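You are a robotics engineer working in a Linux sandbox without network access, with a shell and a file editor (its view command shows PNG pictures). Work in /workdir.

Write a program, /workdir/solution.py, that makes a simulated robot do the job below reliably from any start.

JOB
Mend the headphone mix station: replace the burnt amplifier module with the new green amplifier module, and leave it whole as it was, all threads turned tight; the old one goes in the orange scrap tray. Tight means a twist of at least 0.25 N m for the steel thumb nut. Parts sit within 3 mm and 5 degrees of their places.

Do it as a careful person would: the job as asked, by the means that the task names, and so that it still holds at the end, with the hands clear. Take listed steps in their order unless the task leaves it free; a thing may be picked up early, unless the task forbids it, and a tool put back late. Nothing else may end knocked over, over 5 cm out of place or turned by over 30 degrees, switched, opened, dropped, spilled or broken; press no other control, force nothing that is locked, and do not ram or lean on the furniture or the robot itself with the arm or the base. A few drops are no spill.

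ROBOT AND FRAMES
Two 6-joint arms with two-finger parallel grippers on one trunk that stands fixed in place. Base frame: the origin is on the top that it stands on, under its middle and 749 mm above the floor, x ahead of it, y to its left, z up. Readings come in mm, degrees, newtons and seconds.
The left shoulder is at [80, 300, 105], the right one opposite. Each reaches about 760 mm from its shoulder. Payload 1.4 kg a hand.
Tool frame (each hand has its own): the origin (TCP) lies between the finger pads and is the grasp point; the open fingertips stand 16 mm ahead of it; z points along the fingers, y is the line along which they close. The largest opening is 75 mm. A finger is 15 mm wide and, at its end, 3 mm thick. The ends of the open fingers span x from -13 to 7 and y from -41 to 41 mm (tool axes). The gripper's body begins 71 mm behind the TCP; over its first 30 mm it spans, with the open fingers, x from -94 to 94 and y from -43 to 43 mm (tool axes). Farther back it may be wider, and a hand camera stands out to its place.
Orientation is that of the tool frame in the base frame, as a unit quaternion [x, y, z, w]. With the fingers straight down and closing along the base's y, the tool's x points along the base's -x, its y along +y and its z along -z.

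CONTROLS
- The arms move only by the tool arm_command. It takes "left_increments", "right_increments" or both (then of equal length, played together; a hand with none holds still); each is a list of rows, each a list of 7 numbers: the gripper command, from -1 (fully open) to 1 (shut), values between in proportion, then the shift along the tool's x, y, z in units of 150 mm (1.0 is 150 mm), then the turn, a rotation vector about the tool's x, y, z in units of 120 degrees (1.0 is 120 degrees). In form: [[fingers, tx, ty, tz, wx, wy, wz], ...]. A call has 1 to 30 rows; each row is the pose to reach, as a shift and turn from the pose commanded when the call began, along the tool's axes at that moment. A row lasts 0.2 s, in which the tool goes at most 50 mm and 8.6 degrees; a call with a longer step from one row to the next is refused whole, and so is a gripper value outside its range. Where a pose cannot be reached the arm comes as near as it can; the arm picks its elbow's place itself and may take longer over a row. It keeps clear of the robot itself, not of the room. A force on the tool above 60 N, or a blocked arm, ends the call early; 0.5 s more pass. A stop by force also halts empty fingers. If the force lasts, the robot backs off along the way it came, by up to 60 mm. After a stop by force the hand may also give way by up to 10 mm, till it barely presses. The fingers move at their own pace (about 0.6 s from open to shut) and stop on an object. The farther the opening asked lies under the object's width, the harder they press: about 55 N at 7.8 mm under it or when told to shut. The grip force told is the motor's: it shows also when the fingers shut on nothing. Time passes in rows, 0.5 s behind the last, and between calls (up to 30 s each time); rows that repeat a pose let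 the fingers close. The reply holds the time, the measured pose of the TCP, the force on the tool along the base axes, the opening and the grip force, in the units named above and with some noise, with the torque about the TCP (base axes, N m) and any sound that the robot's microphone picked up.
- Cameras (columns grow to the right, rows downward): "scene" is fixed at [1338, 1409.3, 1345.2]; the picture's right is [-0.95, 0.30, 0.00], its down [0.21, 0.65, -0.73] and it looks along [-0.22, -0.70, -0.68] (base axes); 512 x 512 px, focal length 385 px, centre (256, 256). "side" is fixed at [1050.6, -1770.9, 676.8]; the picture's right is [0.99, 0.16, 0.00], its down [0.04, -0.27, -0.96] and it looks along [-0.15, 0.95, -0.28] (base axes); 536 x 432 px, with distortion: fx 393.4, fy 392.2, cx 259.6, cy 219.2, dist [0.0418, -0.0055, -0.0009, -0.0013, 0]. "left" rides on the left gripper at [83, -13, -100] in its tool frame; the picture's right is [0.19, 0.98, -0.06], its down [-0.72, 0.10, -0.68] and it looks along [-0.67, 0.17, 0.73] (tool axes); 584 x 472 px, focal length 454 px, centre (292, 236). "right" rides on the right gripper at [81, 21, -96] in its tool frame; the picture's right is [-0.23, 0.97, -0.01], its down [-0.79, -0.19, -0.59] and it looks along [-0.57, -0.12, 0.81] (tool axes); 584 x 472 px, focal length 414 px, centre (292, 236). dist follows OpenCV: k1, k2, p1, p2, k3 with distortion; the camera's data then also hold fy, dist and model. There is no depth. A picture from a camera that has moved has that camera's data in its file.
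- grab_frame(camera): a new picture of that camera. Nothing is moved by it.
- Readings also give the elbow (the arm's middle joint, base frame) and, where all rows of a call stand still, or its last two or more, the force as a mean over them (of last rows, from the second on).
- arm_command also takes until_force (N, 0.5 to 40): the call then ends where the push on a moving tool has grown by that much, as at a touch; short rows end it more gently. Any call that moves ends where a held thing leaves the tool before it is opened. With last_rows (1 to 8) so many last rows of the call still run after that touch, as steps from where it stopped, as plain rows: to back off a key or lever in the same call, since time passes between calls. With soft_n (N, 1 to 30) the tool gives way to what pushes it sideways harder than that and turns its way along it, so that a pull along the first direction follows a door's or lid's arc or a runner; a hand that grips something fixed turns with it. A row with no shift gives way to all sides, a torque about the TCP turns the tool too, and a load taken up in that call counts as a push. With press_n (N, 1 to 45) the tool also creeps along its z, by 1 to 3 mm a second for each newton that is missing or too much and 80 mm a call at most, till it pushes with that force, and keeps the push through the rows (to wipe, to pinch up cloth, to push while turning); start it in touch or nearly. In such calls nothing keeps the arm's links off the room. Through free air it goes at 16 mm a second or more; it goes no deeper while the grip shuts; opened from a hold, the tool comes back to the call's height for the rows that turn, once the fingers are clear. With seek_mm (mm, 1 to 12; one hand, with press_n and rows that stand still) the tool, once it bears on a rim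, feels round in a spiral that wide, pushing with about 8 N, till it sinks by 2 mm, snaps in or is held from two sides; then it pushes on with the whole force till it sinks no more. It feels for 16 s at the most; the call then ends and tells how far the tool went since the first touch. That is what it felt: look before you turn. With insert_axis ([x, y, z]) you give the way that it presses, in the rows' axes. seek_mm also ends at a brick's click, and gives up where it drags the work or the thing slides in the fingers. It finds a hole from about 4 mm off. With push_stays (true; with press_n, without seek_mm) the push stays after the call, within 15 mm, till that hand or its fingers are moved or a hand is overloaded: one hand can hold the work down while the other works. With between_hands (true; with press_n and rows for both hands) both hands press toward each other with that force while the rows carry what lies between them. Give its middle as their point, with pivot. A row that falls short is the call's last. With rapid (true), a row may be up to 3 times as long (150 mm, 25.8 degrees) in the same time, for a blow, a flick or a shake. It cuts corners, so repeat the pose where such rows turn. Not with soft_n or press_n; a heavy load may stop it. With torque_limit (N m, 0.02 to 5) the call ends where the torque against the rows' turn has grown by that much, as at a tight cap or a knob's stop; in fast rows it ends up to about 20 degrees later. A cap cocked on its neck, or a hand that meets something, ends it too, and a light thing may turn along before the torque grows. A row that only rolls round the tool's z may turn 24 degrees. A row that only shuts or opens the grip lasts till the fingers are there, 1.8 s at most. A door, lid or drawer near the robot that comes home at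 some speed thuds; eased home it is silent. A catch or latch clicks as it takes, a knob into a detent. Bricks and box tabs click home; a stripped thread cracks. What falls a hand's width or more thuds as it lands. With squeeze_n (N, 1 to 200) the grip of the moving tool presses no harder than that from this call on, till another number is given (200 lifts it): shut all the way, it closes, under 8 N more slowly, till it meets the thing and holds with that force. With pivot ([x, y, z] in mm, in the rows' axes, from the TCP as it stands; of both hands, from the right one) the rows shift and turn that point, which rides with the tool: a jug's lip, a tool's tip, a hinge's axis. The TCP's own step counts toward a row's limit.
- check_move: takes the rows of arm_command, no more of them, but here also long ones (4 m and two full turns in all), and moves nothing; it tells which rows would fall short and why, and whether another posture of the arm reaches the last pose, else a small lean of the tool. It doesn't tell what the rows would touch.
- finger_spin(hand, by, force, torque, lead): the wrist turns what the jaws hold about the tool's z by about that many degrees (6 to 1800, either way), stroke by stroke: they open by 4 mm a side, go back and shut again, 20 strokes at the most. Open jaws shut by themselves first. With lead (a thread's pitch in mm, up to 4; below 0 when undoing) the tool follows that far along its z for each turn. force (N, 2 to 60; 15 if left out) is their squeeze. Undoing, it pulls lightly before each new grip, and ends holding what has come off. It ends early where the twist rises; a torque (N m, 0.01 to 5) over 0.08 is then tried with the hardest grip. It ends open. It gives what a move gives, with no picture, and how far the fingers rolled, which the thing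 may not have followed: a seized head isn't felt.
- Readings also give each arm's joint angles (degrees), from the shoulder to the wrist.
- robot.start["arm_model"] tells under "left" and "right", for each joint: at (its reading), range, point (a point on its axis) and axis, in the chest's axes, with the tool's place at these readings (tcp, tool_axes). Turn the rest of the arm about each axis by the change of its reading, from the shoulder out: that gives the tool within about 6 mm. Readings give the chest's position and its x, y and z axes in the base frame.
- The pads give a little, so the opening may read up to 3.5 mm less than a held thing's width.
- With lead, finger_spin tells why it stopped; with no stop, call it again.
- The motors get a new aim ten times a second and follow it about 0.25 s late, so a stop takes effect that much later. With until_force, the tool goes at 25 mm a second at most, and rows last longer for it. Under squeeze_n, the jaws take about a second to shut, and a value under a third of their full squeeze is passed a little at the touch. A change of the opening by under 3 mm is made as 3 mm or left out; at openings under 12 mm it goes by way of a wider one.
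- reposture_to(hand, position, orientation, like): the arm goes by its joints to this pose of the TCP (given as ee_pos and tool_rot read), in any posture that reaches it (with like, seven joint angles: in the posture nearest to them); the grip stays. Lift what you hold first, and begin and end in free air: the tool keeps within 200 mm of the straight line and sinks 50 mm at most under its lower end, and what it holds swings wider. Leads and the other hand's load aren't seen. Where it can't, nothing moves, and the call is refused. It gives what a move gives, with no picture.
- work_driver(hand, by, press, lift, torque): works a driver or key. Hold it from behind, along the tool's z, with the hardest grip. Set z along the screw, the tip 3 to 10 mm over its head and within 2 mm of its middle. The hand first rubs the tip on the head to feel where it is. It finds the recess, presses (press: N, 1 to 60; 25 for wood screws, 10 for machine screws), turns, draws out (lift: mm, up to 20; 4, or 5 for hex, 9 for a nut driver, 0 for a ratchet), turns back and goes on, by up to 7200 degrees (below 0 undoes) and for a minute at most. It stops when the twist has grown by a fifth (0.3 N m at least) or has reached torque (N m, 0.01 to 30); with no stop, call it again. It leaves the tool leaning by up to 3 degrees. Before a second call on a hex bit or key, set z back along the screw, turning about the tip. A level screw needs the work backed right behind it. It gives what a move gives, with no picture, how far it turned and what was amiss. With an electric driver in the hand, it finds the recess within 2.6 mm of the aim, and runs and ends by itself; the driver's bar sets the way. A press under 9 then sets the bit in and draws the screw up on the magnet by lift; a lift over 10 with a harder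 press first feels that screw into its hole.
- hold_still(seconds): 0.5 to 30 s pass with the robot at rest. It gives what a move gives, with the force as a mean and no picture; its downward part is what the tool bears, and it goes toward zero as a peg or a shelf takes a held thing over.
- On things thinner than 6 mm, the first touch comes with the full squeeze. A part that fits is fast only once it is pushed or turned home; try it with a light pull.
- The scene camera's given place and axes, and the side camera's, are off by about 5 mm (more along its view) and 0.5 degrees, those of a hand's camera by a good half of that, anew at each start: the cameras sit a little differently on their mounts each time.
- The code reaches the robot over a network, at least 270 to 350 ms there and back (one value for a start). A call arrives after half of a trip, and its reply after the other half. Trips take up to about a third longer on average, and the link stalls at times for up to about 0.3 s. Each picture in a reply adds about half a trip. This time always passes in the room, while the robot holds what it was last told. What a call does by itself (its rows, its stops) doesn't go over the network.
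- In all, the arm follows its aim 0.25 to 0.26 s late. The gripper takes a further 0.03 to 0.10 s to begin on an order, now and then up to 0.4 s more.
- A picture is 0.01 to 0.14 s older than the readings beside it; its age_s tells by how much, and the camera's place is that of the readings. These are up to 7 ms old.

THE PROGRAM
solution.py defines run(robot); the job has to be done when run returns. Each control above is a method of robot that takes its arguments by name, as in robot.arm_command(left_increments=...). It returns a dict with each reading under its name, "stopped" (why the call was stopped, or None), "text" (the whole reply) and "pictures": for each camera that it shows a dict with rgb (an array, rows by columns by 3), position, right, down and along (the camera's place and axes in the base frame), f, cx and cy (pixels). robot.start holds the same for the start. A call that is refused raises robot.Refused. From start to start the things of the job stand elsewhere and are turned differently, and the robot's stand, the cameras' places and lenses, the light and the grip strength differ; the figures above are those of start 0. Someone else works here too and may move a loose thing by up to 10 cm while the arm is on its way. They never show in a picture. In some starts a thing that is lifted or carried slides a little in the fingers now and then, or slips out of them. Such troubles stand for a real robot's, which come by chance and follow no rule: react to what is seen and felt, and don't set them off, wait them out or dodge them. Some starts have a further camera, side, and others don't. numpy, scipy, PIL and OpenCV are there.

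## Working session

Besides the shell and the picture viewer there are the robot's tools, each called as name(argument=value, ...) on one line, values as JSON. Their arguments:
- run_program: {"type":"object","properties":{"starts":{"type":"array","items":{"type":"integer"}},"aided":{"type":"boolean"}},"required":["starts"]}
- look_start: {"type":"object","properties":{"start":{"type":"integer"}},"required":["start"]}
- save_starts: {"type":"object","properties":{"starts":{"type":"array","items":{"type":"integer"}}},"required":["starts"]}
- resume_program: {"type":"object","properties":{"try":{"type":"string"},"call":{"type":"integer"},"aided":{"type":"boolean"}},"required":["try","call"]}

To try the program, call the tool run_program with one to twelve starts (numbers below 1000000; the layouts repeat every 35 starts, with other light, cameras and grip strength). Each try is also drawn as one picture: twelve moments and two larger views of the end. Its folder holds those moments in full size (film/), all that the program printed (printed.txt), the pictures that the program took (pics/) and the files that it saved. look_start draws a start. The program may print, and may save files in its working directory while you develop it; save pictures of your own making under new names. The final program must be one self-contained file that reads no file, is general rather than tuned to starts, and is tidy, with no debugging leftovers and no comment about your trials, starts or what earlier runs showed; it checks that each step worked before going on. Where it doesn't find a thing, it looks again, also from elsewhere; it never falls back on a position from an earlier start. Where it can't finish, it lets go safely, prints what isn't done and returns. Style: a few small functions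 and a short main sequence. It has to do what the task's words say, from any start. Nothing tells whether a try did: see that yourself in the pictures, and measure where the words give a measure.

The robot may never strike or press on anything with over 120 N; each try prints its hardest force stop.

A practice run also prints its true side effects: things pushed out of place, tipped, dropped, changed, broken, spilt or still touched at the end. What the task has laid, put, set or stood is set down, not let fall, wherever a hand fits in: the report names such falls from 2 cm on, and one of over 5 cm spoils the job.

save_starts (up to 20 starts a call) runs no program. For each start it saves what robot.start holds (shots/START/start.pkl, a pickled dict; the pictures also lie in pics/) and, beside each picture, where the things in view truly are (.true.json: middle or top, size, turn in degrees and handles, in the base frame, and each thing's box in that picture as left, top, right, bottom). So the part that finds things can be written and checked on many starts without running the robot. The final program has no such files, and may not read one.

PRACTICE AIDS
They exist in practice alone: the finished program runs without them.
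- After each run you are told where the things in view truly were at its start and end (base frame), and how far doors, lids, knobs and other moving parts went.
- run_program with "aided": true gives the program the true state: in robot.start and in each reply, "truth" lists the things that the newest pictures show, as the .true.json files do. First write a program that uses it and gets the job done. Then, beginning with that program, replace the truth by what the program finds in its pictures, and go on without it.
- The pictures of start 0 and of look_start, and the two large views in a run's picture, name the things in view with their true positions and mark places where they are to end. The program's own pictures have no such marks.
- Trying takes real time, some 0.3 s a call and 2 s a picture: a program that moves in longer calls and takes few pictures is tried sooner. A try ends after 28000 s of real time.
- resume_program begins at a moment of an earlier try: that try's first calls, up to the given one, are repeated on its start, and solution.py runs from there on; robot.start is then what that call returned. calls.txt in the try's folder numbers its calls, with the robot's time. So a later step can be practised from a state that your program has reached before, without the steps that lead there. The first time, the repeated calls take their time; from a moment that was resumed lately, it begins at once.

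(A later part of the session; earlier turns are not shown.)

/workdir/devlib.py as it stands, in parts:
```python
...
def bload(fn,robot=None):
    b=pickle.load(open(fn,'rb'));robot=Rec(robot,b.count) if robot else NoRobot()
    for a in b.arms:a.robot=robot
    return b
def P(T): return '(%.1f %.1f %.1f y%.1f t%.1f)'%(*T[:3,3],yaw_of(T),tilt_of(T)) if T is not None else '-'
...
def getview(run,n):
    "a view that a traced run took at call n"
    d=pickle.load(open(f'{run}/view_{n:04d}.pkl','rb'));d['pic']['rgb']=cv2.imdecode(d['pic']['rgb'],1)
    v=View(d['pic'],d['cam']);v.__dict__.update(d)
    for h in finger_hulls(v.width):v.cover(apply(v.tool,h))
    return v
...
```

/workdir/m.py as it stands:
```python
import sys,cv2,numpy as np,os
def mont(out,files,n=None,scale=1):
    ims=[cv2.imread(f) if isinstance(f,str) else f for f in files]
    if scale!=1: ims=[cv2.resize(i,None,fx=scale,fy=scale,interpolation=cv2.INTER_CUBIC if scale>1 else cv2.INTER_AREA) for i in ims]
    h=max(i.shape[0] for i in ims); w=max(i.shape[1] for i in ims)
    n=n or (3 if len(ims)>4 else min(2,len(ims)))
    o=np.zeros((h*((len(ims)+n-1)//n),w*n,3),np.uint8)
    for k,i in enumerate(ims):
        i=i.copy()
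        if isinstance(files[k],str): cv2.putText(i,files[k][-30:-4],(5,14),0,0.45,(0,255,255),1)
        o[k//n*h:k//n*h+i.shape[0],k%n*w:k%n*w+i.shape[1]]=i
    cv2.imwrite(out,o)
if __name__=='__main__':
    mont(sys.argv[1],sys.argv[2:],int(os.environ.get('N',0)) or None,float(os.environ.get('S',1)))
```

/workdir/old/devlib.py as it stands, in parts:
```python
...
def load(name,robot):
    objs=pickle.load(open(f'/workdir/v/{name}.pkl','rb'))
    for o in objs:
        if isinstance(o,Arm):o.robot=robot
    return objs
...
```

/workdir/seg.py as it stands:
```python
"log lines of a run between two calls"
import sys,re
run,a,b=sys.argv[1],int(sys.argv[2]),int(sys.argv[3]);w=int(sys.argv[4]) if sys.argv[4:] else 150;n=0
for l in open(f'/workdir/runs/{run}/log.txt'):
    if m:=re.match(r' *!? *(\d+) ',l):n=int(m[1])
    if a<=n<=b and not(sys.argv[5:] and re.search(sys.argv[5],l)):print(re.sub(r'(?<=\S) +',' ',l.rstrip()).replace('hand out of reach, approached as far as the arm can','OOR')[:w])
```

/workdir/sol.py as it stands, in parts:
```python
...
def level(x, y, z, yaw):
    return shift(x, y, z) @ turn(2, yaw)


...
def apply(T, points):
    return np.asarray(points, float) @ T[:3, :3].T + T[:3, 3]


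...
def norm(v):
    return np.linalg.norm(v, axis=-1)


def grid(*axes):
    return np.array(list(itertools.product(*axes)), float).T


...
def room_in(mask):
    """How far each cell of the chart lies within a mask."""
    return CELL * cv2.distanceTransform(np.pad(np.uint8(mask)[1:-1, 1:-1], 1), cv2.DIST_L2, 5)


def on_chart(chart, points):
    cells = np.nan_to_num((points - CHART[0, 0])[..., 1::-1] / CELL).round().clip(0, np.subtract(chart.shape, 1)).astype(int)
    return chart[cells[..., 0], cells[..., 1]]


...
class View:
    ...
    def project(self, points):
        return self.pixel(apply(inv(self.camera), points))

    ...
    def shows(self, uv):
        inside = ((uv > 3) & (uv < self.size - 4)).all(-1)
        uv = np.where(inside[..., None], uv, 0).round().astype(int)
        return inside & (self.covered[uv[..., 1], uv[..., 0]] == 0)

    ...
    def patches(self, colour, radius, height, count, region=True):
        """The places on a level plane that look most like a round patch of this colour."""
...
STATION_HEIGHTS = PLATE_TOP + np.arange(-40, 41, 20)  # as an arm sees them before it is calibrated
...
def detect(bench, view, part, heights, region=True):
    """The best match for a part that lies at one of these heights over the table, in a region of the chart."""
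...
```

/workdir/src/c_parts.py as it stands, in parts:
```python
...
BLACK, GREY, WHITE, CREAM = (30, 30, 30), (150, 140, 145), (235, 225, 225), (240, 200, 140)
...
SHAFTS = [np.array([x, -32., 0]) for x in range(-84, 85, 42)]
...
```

View /workdir/v/m1.png

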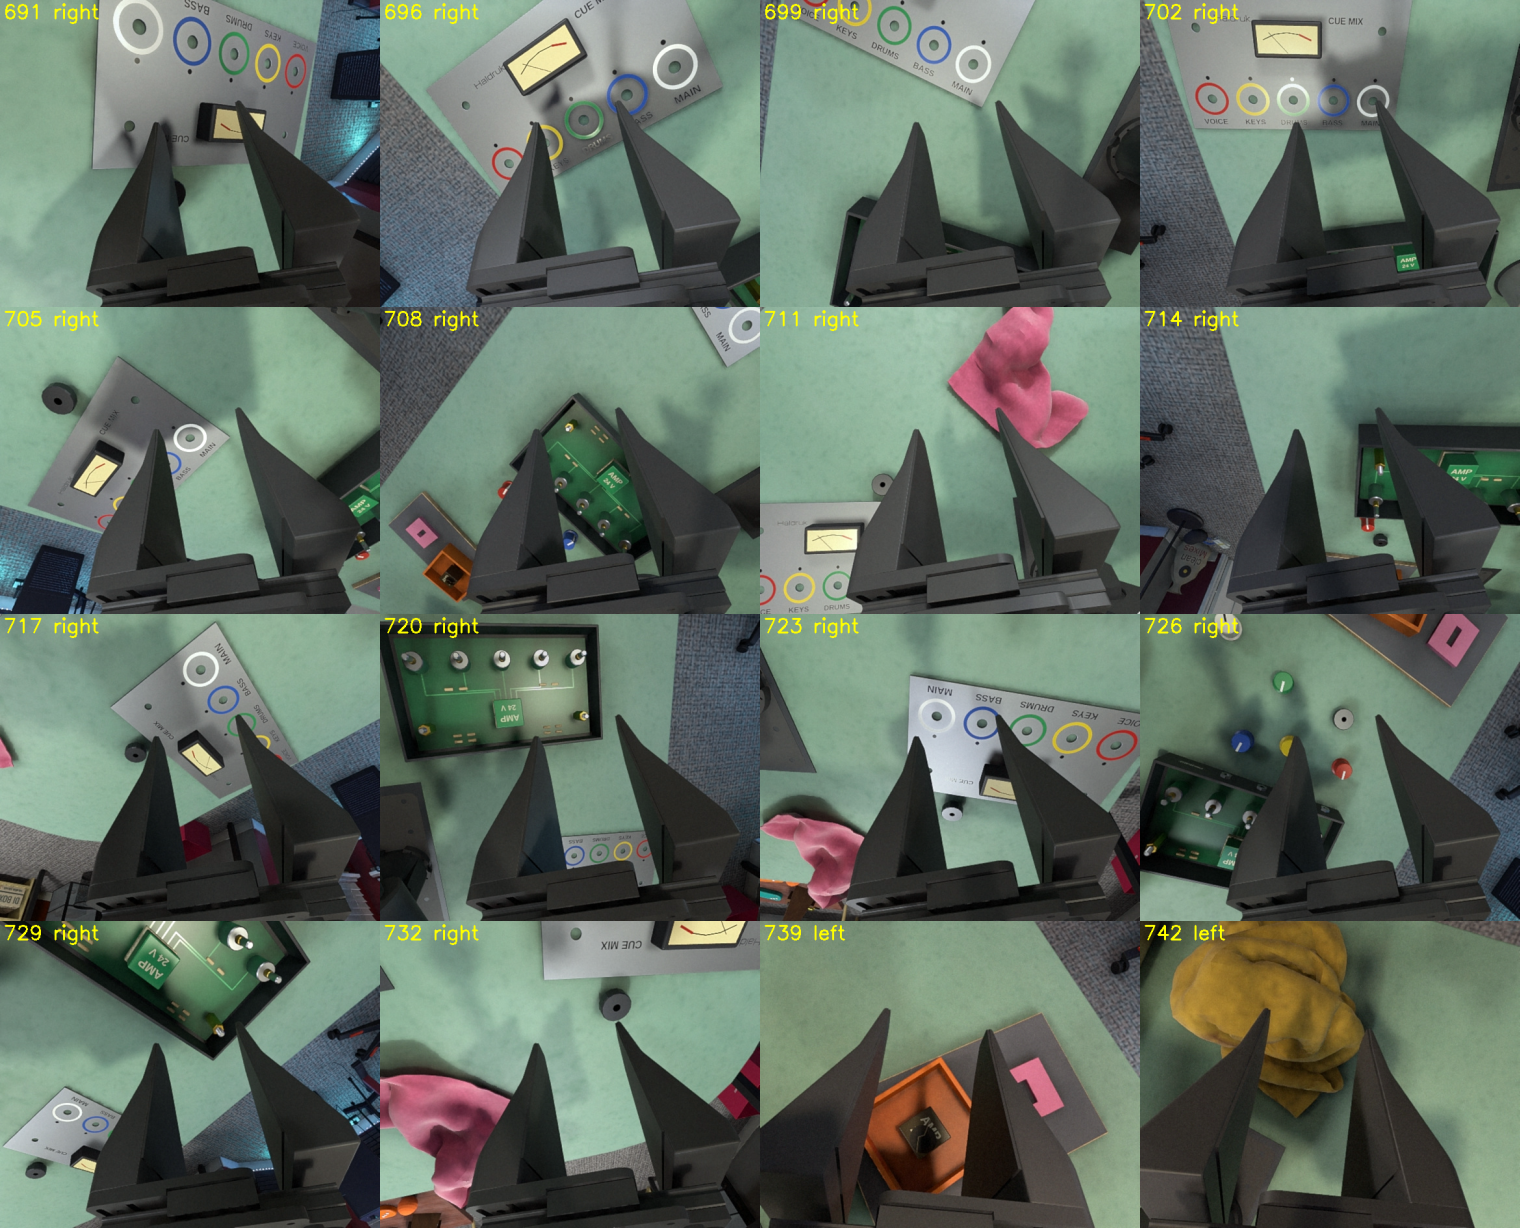

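```bash
cd /workdir && cat > x.py <<'E'
from devlib import *
b=bload('runs/051_start64/ck11.pkl')
print(b.table,b.plate.patch,b.plate.colour,b.front)
reg=room_in(~b.top)<80
T=level(338,-366,3,173.5)
for n in (691,696,702,705,711,717):
    v=getview('runs/051_start64',n)
    mid=apply(T,b.plate.patch[0])
    print(n,mid,on_chart(reg,mid[None]),v.patches(b.plate.colour,b.plate.patch[1],b.table+4+b.plate.patch[0][2],4,reg).round().tolist())
    m=detect(b,v,b.plate,[4],reg);print('   ',m.share,m.count,m.worth,P(m.T))
E
OMP_NUM_THREADS=1 python x.py; sed -n 100,209p src/c_parts.py
```

```text
-1.0135095309113495 (array([ 42., -32.,   4.]), 17) (70, 100, 165) 470
691 [ 299.89 -329.45    7.  ] [ True] [[309.0, -390.0, 7.0], [489.0, -333.0, 7.0], [474.0, -297.0, 7.0], [462.0, -444.0, 7.0]]
    0.31565656565656564 125 -2.061022251988443 (424.8 -306.9 3.3 y-0.1 t0.2)
696 [ 299.89 -329.45    7.  ] [ True] [[654.0, -288.0, 7.0], [291.0, -318.0, 7.0], [354.0, -369.0, 7.0], [459.0, -465.0, 7.0]]
    0.9347826086956522 344 8.064016083039743 (336.7 -364.6 3.9 y174.1 t0.6)
702 [ 299.89 -329.45    7.  ] [ True] [[543.0, -177.0, 7.0], [117.0, -330.0, 7.0], [291.0, -162.0, 7.0], [453.0, -168.0, 7.0]]
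    0.4606741573033708 123 -0.4361446940722803 (522.3 -231.8 1.5 y89.8 t0.6)
705 [ 299.89 -329.45    7.  ] [ True] [[276.0, -447.0, 7.0], [501.0, -399.0, 7.0], [306.0, -390.0, 7.0], [504.0, -348.0, 7.0]]
    0.33191489361702126 78 -1.484487464765745 (506.0 -375.8 1.6 y-95.8 t6.9)
711 [ 299.89 -329.45    7.  ] [ True] [[114.0, -363.0, 7.0], [129.0, -492.0, 7.0], [279.0, -450.0, 7.0], [108.0, -657.0, 7.0]]
    0.05622489959839357 14 -1.6604543824840183 (148.3 -423.0 7.4 y132.6 t3.9)
717 [ 299.89 -329.45    7.  ] [ True] [[282.0, -432.0, 7.0], [312.0, -381.0, 7.0], [531.0, -282.0, 7.0], [537.0, -243.0, 7.0]]
    0.47282608695652173 87 -0.25346138731219614 (504.6 -331.3 15.9 y89.9 t1.6)

class Nut(Part):
    solids, patch = [((-12, -12, 0), (12, 12, 15))], ((0, 0, 10), 13)
    lies = [SAME, turn(0, 48), turn(0, 90), turn(0, 180)]
    pinch, width, entry, lean, hover = (0, 0, 9.5), 24.5, 6, 18, 24
    PROFILE = [(7.4, 0), (7.4, 5), (11.95, 5), (12.8, 5.9), (12.8, 13.9), (11.95, 14.9)]

    def edges(self, eye):
        edges = [turned(eye, self.PROFILE), circle((0, 0, 14.9 * (eye[2] > 7)), 3.2, contrast(BLACK, GREY), 10),
                 facing(circle((0, 0, 14.9), 11.95, n=32) if eye[2] > 7 else circle((0, 0, 0), 7.4), eye)]
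        return unhidden(np.vstack(edges), eye, [(0, 0, 12.3, 5.5, 14.4), (0, 0, 7.2, .3, 6)])


class Module(Part):
    solids, patch = [((-15, -15, 6), (15, 15, 24)), ((-10, -3, 0), (10, 3, 6))], ((0, 0, 15), 17)
    lies = [SAME, turn(0, 21), turn(0, 40), turn(0, 90), turn(0, 180)]
    spins = yaws = (0, 90, 180, 270)
    pinch, width, entry, slant, play = (0, 0, 16.5), 30, 5, 10, .45
    LETTERS = [(-9.7, 2.2, -7.6, 8.3), (-4.9, 2.2, -7, 8.3), (-2.65, 2.2, -2.65, 8.3), (2.7, 2.2, 2.7, 8.3),
               (5.4, 2.2, 5.4, 8.3), (-1.7, 7.7, -.3, 2.9), (1.7, 7.7, .3, 2.9), (6, 8.1, 9, 8.1),
               (-8, -8.4, -4.7, -8.4), (-.9, -8.7, -.9, -3.5), (3.3, -3.5, 5, -8.3), (7.3, -3.5, 5.6, -8.3)]

    def __init__(self, name, colour, burnt):
        super().__init__(name, colour, shift(0, 24, -30), seated=burnt)
        self.lean = 170 if burnt else self.lean
        ink = contrast((210, 210, 170), colour)
        self.letters = np.vstack([stripe((x0, y0, 24), (x1, y1, 24), 1.22, ink, 2)
                                  for x0, y0, x1, y1 in self.LETTERS[:2 if burnt else None]])

    def edges(self, eye):
        edges = [self.letters] * int(eye[2] > 24 + .15 * norm(eye)) + [rectangle((0, 0, 0), 20, 6, step=1.5)] * int(eye[2] < 0)
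        for T in turn(2, self.spins):
            x, y, z = apply(T.T, eye)
            for a, b, out, next_face_seen in (((14.7, -13, 23.7), (14.7, 13, 23.7), (1, 0, 1), z > 24),
                                              ((14.7, -13, 6), (14.7, 13, 6), (1, 0, -1), z < 6),
                                              ((14.7, 14.7, 8), (14.7, 14.7, 22.5), (1, 1, 0), y > 15)):
                if x > 15 or next_face_seen:
                    edges.append(line(*apply(T, (a, b, out)), n=4 if x > 15 and next_face_seen else 8))
        return np.vstack(edges)


class Tray(Part):
    solids = [((-45, y, 0), (45, y + 4, 22)) for y in (-45, 41)] + [((x, -45, 0), (x + 4, 45, 22)) for x in (-45, 41)]
    patch, slant, floor = ((0, 0, 11), 45), 4, 4

    def edges(self, eye):
        outside = contrast(self.colour, GREY)
        return np.vstack([facing(rectangle((0, 0, 22), 90, 90, outside), eye, -1), facing(rectangle((0, 0, 22), 90, 90), eye),
                          facing(rectangle((0, 0, 0), 90, 90, outside), eye), rectangle((0, 0, 22), 82, 82, step=7)])


class Plate(Part):
    """The faceplate; its frame is the station's."""

    solids, patch = [((-110, -65, -3), (110, 65, 0)), ((-29.9, 11.1, 0), (29.9, 40.9, 19.5))], (SHAFTS[3] + (0, 0, 4), 17)
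    pinch, width, yaws, pitches = (0, 26, 8), 30, (0, 180), (0, -12, 12, -25, 25)
    entry, slant, weight, play, hover = 18.4, 4, 4.8, 1.5, 44

    def __init__(self):
        super().__init__("faceplate", (70, 100, 165))
        edges = [rectangle((0, 0, 0), 219.3, 129.5, step=5.5),
                 rectangle((0, 26, 20), 52.3, 22.3, contrast(CREAM, (60, 50, 50)), 4),
                 rectangle((0, 26, 0), 60, 30, contrast(BLACK, GREY), 4.5)]
        for colour, at in zip(KNOB_COLOURS.values(), SHAFTS):
            edges += [circle(at, 17, contrast(colour, GREY), 32), circle(at, 14, contrast(GREY, colour), 20),
                      circle(at + (0, 21.5, 0), 1.75, contrast(BLACK, GREY), 6)]
        self.print, self.fittings = np.vstack(edges), []

    def edges(self, eye):
        edges, cylinders = [self.print], []
        for part in self.fittings:
            at = part.home[:3, 3]
            if part.seated and isinstance(part, Knob):
                edges += [flanks(eye, at, 10.5, 5, 18), facing(circle(at + (0, 0, 21.3), 10.3), eye, -1)]
                cylinders += [(*at[:2], 9, 0, 21), (*at[:2], 11.5, 0, 4)]
            elif part.seated:
                cylinders.append((*at[:2], 12.5, 6, 18))
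        return unhidden(np.vstack(edges), eye, cylinders, self.solids[1:])


class Case(Part):
    """The open case: rim, tracks, resistors, potentiometers and studs.  Its frame is the station's."""

    WALLS = [((-110, y, -43), (110, y + 3, -4)) for y in (-65, 62)] + [((x, -65, -43), (x + 3, 65, -4)) for x in (-110, 107)]
    PINS = [(at - 3, at + (3, 3, top)) for places, top in ((SHAFTS, 15.4), (STUDS, 7)) for at in places]
    solids = WALLS + PINS + [((-110, -65, -43), (110, 65, BOARD)), ((-16, 8, BOARD), (16, 40, -24))]
    solids += [(at - (8, 8, 30), at + (8, 8, -6)) for at in SHAFTS + STUDS]
    patch, slant = ((0, 0, -20), 60), 4

    def __init__(self):
        super().__init__("case", (30, 85, 40))
        track, resistor = (contrast(colour, self.colour) for colour in ((90, 170, 100), (170, 150, 110)))
        edges = [rectangle((0, 0, -3), 219, 129.3, step=6), rectangle((0, 0, -3), 213.8, 123.8, step=9)]
        for s in (-1, 1):
            edges += [stripe((s * 14, -1.05, BOARD), (s * 83, -1.05, BOARD), 1.47, track, 12),
                      stripe((s * 8, -3.46, BOARD), (s * 38, -3.46, BOARD), 1.47, track, 4)]
            edges += [rectangle((s * x, y, -27.8), 8.5, 2.6, resistor) for x in (45, 60) for y in (51.85, 44.9, -5.8)]
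        for x, y, _ in SHAFTS:
            edges += [stripe((x, -22, BOARD), (x, -8 if abs(x) == 42 else -2, BOARD), 1.47, track, 5), circle((x, y, -7.94), 8.7, n=16)]
        self.inside = np.vstack(edges)

    def edges(self, eye):
        edges = [self.inside] + [facing(circle(at + (0, 0, 6.9), 2.1, n=10), eye, -1) for at in STUDS]
        cylinders = [(*at[:2], 6, -30, -3) for at in STUDS]
        for at in SHAFTS:
            edges += [facing(circle(at + (0, 0, 15.4), 2.2, n=10), eye, -1), flanks(eye, at, 3.4, -6, 0, n=2)]
            cylinders += [(*at[:2], 8.8, -30, -8.8), (*at[:2], 3, -8, 13)]
        return unhidden(np.vstack(edges), eye, cylinders, self.WALLS + [((-17, 7, -30), (17, 41, -6))])
```

```bash
cd /workdir && sed -n 1,99p src/c_parts.py; cat > x.py <<'E'
from devlib import *
import glob,random
random.seed(1)
opts={'blue':((SHAFTS[3]+(0,0,4),17),(70,100,165)),'m13':((np.array([0,26,20.]),13),CREAM),'m17':((np.array([0,26,20.]),17),CREAM),'m22':((np.array([0,26,20.]),22),CREAM)}
res={}
for run in sorted(glob.glob('runs/05[01]_*'))[int(sys.argv[1])::2]:
    b=bload(run+'/ck01.pkl');fs=sorted(glob.glob(run+'/view_*.pkl'));random.shuffle(fs);cnt={}
    for f in fs:
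        n=int(f[-8:-4]);d=pickle.load(open(f,'rb'))
        if d['held']=='faceplate':continue
        seated,T=d['parts']['faceplate']
        if n<b.count:T=b.station;kind='survey';cam=d['cam']
        else:kind='knob' if d['parts']['blue knob'][0] else 'bare'
        if kind=='knob' or cnt.get(kind,0)>=5:continue
        v=getview(run,n)
        pts=apply(T,grid(range(-100,101,25),range(-60,61,30),[0]).T)
        if v.shows(v.project(pts)).mean()<.5 or norm((v.camera-T)[:3,3])<200:continue
        cnt[kind]=cnt.get(kind,0)+1
        for p in b.parts:p.seated=d['parts'][p.name][0]
        for k,(patch,col) in opts.items():
            b.plate.patch,b.plate.colour=patch,col
            m=detect(b,v,b.plate,STATION_HEIGHTS if kind=='survey' else [T[2,3]-b.table])
            ok=m.T is not None and m.worth>1.2 and norm((m.T-T)[:2,3])<50
            res.setdefault((kind,k),[]).append(ok)
for k in res:print(k,sum(res[k]),len(res[k]))
E
export OMP_NUM_THREADS=1; (python x.py 0 > /tmp/o0 2>&1 & python x.py 1 > /tmp/o1 2>&1; wait); cat /tmp/o0 /tmp/o1
```

```text
# ------------------------------------------------------------------ the parts
# The station's frame lies in the middle of the faceplate's top, x along the knobs, y towards the meter.

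PLATE_TOP = 43  # over the table
BLACK, GREY, WHITE, CREAM = (30, 30, 30), (150, 140, 145), (235, 225, 225), (240, 200, 140)
KNOB_COLOURS = {"red": (200, 30, 40), "yellow": (235, 185, 30), "green": (30, 140, 60),
                "blue": (25, 70, 170), "white": WHITE}
SHAFTS = [np.array([x, -32., 0]) for x in range(-84, 85, 42)]
STUDS = [np.array([x, 34., 0]) for x in (-86, 86)]
BOARD = -30.3  # the circuit board's top


def finger_edges(width):
    def model(eye):
        edges = []
        for s in (-1, 1):
            tip, knee, root, back, heel, front = (np.array([x, s * (width / 2 + y), z]) for x, y, z in (
                (6.6, 2.94, 14.4), (6.73, 7.53, -12.55), (7.2, 25, -55.3), (-6.7, 0, 14.4), (-40, 1.1, -30), (6.6, 0, 14.4)))
            edges += [line(tip + .08 * (knee - tip), knee + .1 * (tip - knee), (0, s, 0), n=12),
                      line(knee + .08 * (root - knee), root + .2 * (knee - root), (0, s, 0), n=14),
                      line(front + (0, .8 * s, .3), front + (0, 2 * s, .3), (0, 0, 1), n=2)]
            if s * eye[1] < width / 2 - 4:
                edges += [line(back + .1 * (heel - back), heel, (0, -s, 0), n=16),
                          line(front + .15 * (back - front), back + .2 * (front - back), (0, -s, 0), n=5)]
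        return np.vstack(edges)
    return model


def finger_hulls(width):
    """Convex pieces of the fingers and their slide, in the tool's frame."""
    cuts = [(15.5, -7, 3), (-12.5, -26, 7.6), (-56, -50, 26), (-90, -50, 27)]
    hulls = [[(x, s * (width / 2 + y), z) for z, back, thick in pair for x in (7, back) for y in (0, thick)]
             for s in (-1, 1) for pair in zip(cuts, cuts[1:])]
    return hulls + [list(itertools.product((7, -60), (-70, 70), (-62, -100)))]


class Part:
    """A thing with an edge model, whose frame lies in the middle of its underside.

    solids: its boxes.  patch: middle and radius of a patch of its colour.  lies: the tilts at which it can rest.
    spins: turns that change only its markings.  pinch, width, yaws, pitches: where and how it is grasped.
    entry: how high over its seat it first touches.  slant: how far from a resting tilt it may be seen.
    lean: how far the hand may lean while it mounts the part.  hover: how far the hand rises to be clear.
    play: how far off its seat it may be and still go in.
    """

    lies, spins, slant, weight, lean, hover, play = [SAME], [0], 1, 0, 40, 38, .8
    yaws, pitches = range(0, 360, 15), (0, -12, 12, -25, 25, -45, 45, -90, 90, -135, 135)

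    def __init__(self, name, colour, home=SAME, seated=True):
        self.name, self.colour, self.home, self.seated = name, colour, home, seated
        self.T, self.astray = None, not seated  # where it lies loose, and whether that needs a fresh look
        self.rise, self.clicked = 0, False  # how high over its seat it is mounted, and whether it was heard to snap in

    @property
    def opening(self):
        return self.width + 15

    @property
    def corners(self):
        return np.vstack([grid(*zip(*solid)).T for solid in self.solids])

    def marks(self, eye):
        """The edges that tell best how the part is turned."""
        return self.edges(eye)

    def grasp(self, yaw, pitch):
        """The tool's pose in the part's frame; takes arrays as well."""
        rise = np.interp(np.abs(pitch), (0, 45, 135), (0, 4.5, -1.5))
        return shift(*self.pinch) @ level(0, 0, rise, yaw) @ turn(1, pitch) @ shift(*PAD) @ DOWN

    def grasps(self):
        return self.grasp(*grid(self.yaws, self.pitches))


class Knob(Part):
    solids, patch = [((-10.5, -10.5, 0), (10.5, 10.5, 22))], ((0, 0, 11), 12)
    lies, spins = [SAME, turn(0, 93), turn(0, 180)], range(0, 360, 15)
    pinch, width, entry = (0, 0, 10.5), 20.6, 14.4
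    PROFILE = [(12.35, 0), (12.35, 2), (10.4, 3.5), (10.4, 21.1), (9.5, 22)]

    @property
    def pointer(self):
        """The width and contrast of the line on the knob."""
        width, paint = (2.2, BLACK) if self.colour[1] > 150 else (2.6, WHITE)
        return width, contrast(paint, self.colour)

    def marks(self, eye):
        return stripe((0, 1, 22.5), (0, 9.5, 22.5), *self.pointer, 16)

    def edges(self, eye):
        (width, paint), hue = self.pointer, contrast(self.colour, GREY) * (.6, 1, 1)
        edges = [turned(eye, self.PROFILE, hue / norm(hue) if norm(hue[1:]) > .5 else ANY)]
        if eye[2] > 35:
            edges += [stripe((0, .5, 22.5), (0, 10, 22.5), width, paint, 6), line((-.6, 0, 22.5), (.6, 0, 22.5), (0, -1, 0), paint, 2)]
        if eye[1] > 10 + abs(eye[0]) / 2:
            edges += [line((s * width / 2, 10.65, 6), (s * width / 2, 10.65, 20), (s, 0, 0), paint, 7) for s in (-1, 1)]
        return unhidden(np.vstack(edges), eye, [(0, 0, 10.3, 0, 21), (0, 0, 12, 0, 2)])

('survey', 'blue') 24 25
('survey', 'm13') 4 25
('survey', 'm17') 5 25
('survey', 'm22') 2 25
('bare', 'blue') 7 25
('bare', 'm13') 8 25
('bare', 'm17') 7 25
('bare', 'm22') 6 25
('survey', 'blue') 17 20
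('survey', 'm13') 11 20
('survey', 'm17') 7 20
('survey', 'm22') 4 20
('bare', 'blue') 11 20
('bare', 'm13') 12 20
('bare', 'm17') 11 20
('bare', 'm22') 14 20
```

```bash
cd /workdir && cat lm.py; python lm.py 051_start106:629 051_start70:774; python seg.py 051_start106 620 680 130 | head -50
```

```text
"lm.py run:call[/part] ...: montage of views from several runs, with the expected part (default station) drawn"
from devlib import *
from m import mont
ims=[];b=bload('runs/047_start9/ck01.pkl');name=None
for a in sys.argv[1:]:
    if ':' in a:run,a=a.split(':')
    if '/' in a:a,name=a.split('/')
    v=getview('runs/'+run,int(a))
    for p in b.parts:p.seated,p.T=v.parts[p.name]
    p=next(p for p in b.parts if name in p.name) if name else None
    im=draw(v,p.edges,p.T,1) if p else draw(v,(b.plate if b.plate.seated else b.case).edges,v.S,1)
    cv2.putText(im,f'{run[9:]}:{a} {v.side}',(5,28),0,.8,(0,255,255),2);ims.append(im)
k=1 if len(ims)<2 else 2 if len(ims)<5 else 3 if len(ims)<10 else 4
mont('v/m1.png',ims,k,min(1,2.4/k))
    622 check_hand right = M0.96/235 (280.6 39.2 -4.2 y-175.7 t0.4) [ 0.22 25.95 19.53 0.13 -0.14 179.93] w29.6
   625 check_hand right = M0.95/231 (282.3 41.6 43.6 y-175.7 t1.0) [ 0.22 25.95 19.53 0.13 -0.14 179.93] w29.6
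  625 pick_up faceplate = right
 625 fetch faceplate = right
 625 t1123 > post_watcher right
  629 x post_watcher: the station is not where it was
 629 x lay_plate: the station is not where it was
629 t1130 > recover
 631 t1133 > park right
  631 plan_spot right faceplate (0.2 26.0 19.5 y85.2 t179.9) = (280.0 37.9 -4.9 y-175.7 t0.0) 330.00
  635 check_hand right = M0.95/232 (280.8 41.8 44.5 y-176.1 t1.1) [ 0.22 25.95 19.53 0.13 -0.14 179.93] w29.6
  635 t1140 > set_down right (280.0 37.9 -4.9 y-175.7 t0.0)
   638 t1144 > let_go right
 642 t1149 > find_station
  645 sight right 0.91/348 [-0.63 1.38 0.01 0.06 0.19 -0.21] moved [-0.15 0.1 -0.03]
645 t1153 > lay_plate faceplate
 645 t1153 > fetch faceplate
  645 t1153 > pick_up faceplate
   645 plan_pick faceplate = right (0.0 26.0 19.0 y0.0 t180.0)
   645 t1153 > take right faceplate (0.0 26.0 19.0 y0.0 t180.0)
     649 track faceplate (281.0 39.7 -3.4 y-176.2 t0.9) = M0.92/231 (280.0 40.3 -4.1 y-175.8 t0.3)
    649 locate faceplate = True (280.0 40.3 -4.1 y-175.8 t0.3)
     653 track faceplate (280.0 40.3 -4.1 y-175.8 t0.3) = M0.96/209 (279.4 40.5 -4.2 y-175.8 t0.2)
    653 locate faceplate = True (279.4 40.5 -4.2 y-175.8 t0.2)
    659 check_hand right = M0.96/230 (279.3 41.5 -3.3 y-175.8 t0.4) [ 0.46 25.97 17.87 0.05 0.01 -179.98] w29.8
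   662 check_hand right = M0.96/230 (280.4 44.6 45.3 y-175.7 t1.3) [ 0.46 25.97 17.87 0.05 0.01 -179.98] w29.8
  662 pick_up faceplate = right
 662 fetch faceplate = right
 662 t1174 > post_watcher right
  666 sight left 0.72/189 [ 0.65 -0.04 -4.54 0.01 0.39 0.03] moved [ 1.13 0.44 -0.07]
 666 post_watcher right = <function post_watcher.<locals
 666 t1180 > enter right 1 <function post_watcher.<locals
   669 check_hand right = M0.94/224 (299.8 -199.2 83.9 y-96.2 t0.1) [ 0.46 25.97 17.87 0.05 0.01 -179.98] w29.8
   675 check_hand right = M0.93/222 (301.6 -201.7 58.7 y-96.1 t1.0) [ 0.46 25.97 17.87 0.04 0.01 -179.98] w29.8
   677 trim right (302.0 -201.5 53.6 y-96.1 t0.2) 0.40 = True [-0.53 0.79 4.94 1.04 0.47 0.01]
   678 check_hand right = M0.94/224 (302.8 -201.0 58.6 y-96.1 t1.3) [ 0.46 25.97 17.88 0.04 0. -179.99] w29.8
   680 trim right (302.4 -201.2 53.6 y-96.1 t0.3) 0.41 = True [-0.16 0.38 4.92 0.96 0.4 0.05]
```

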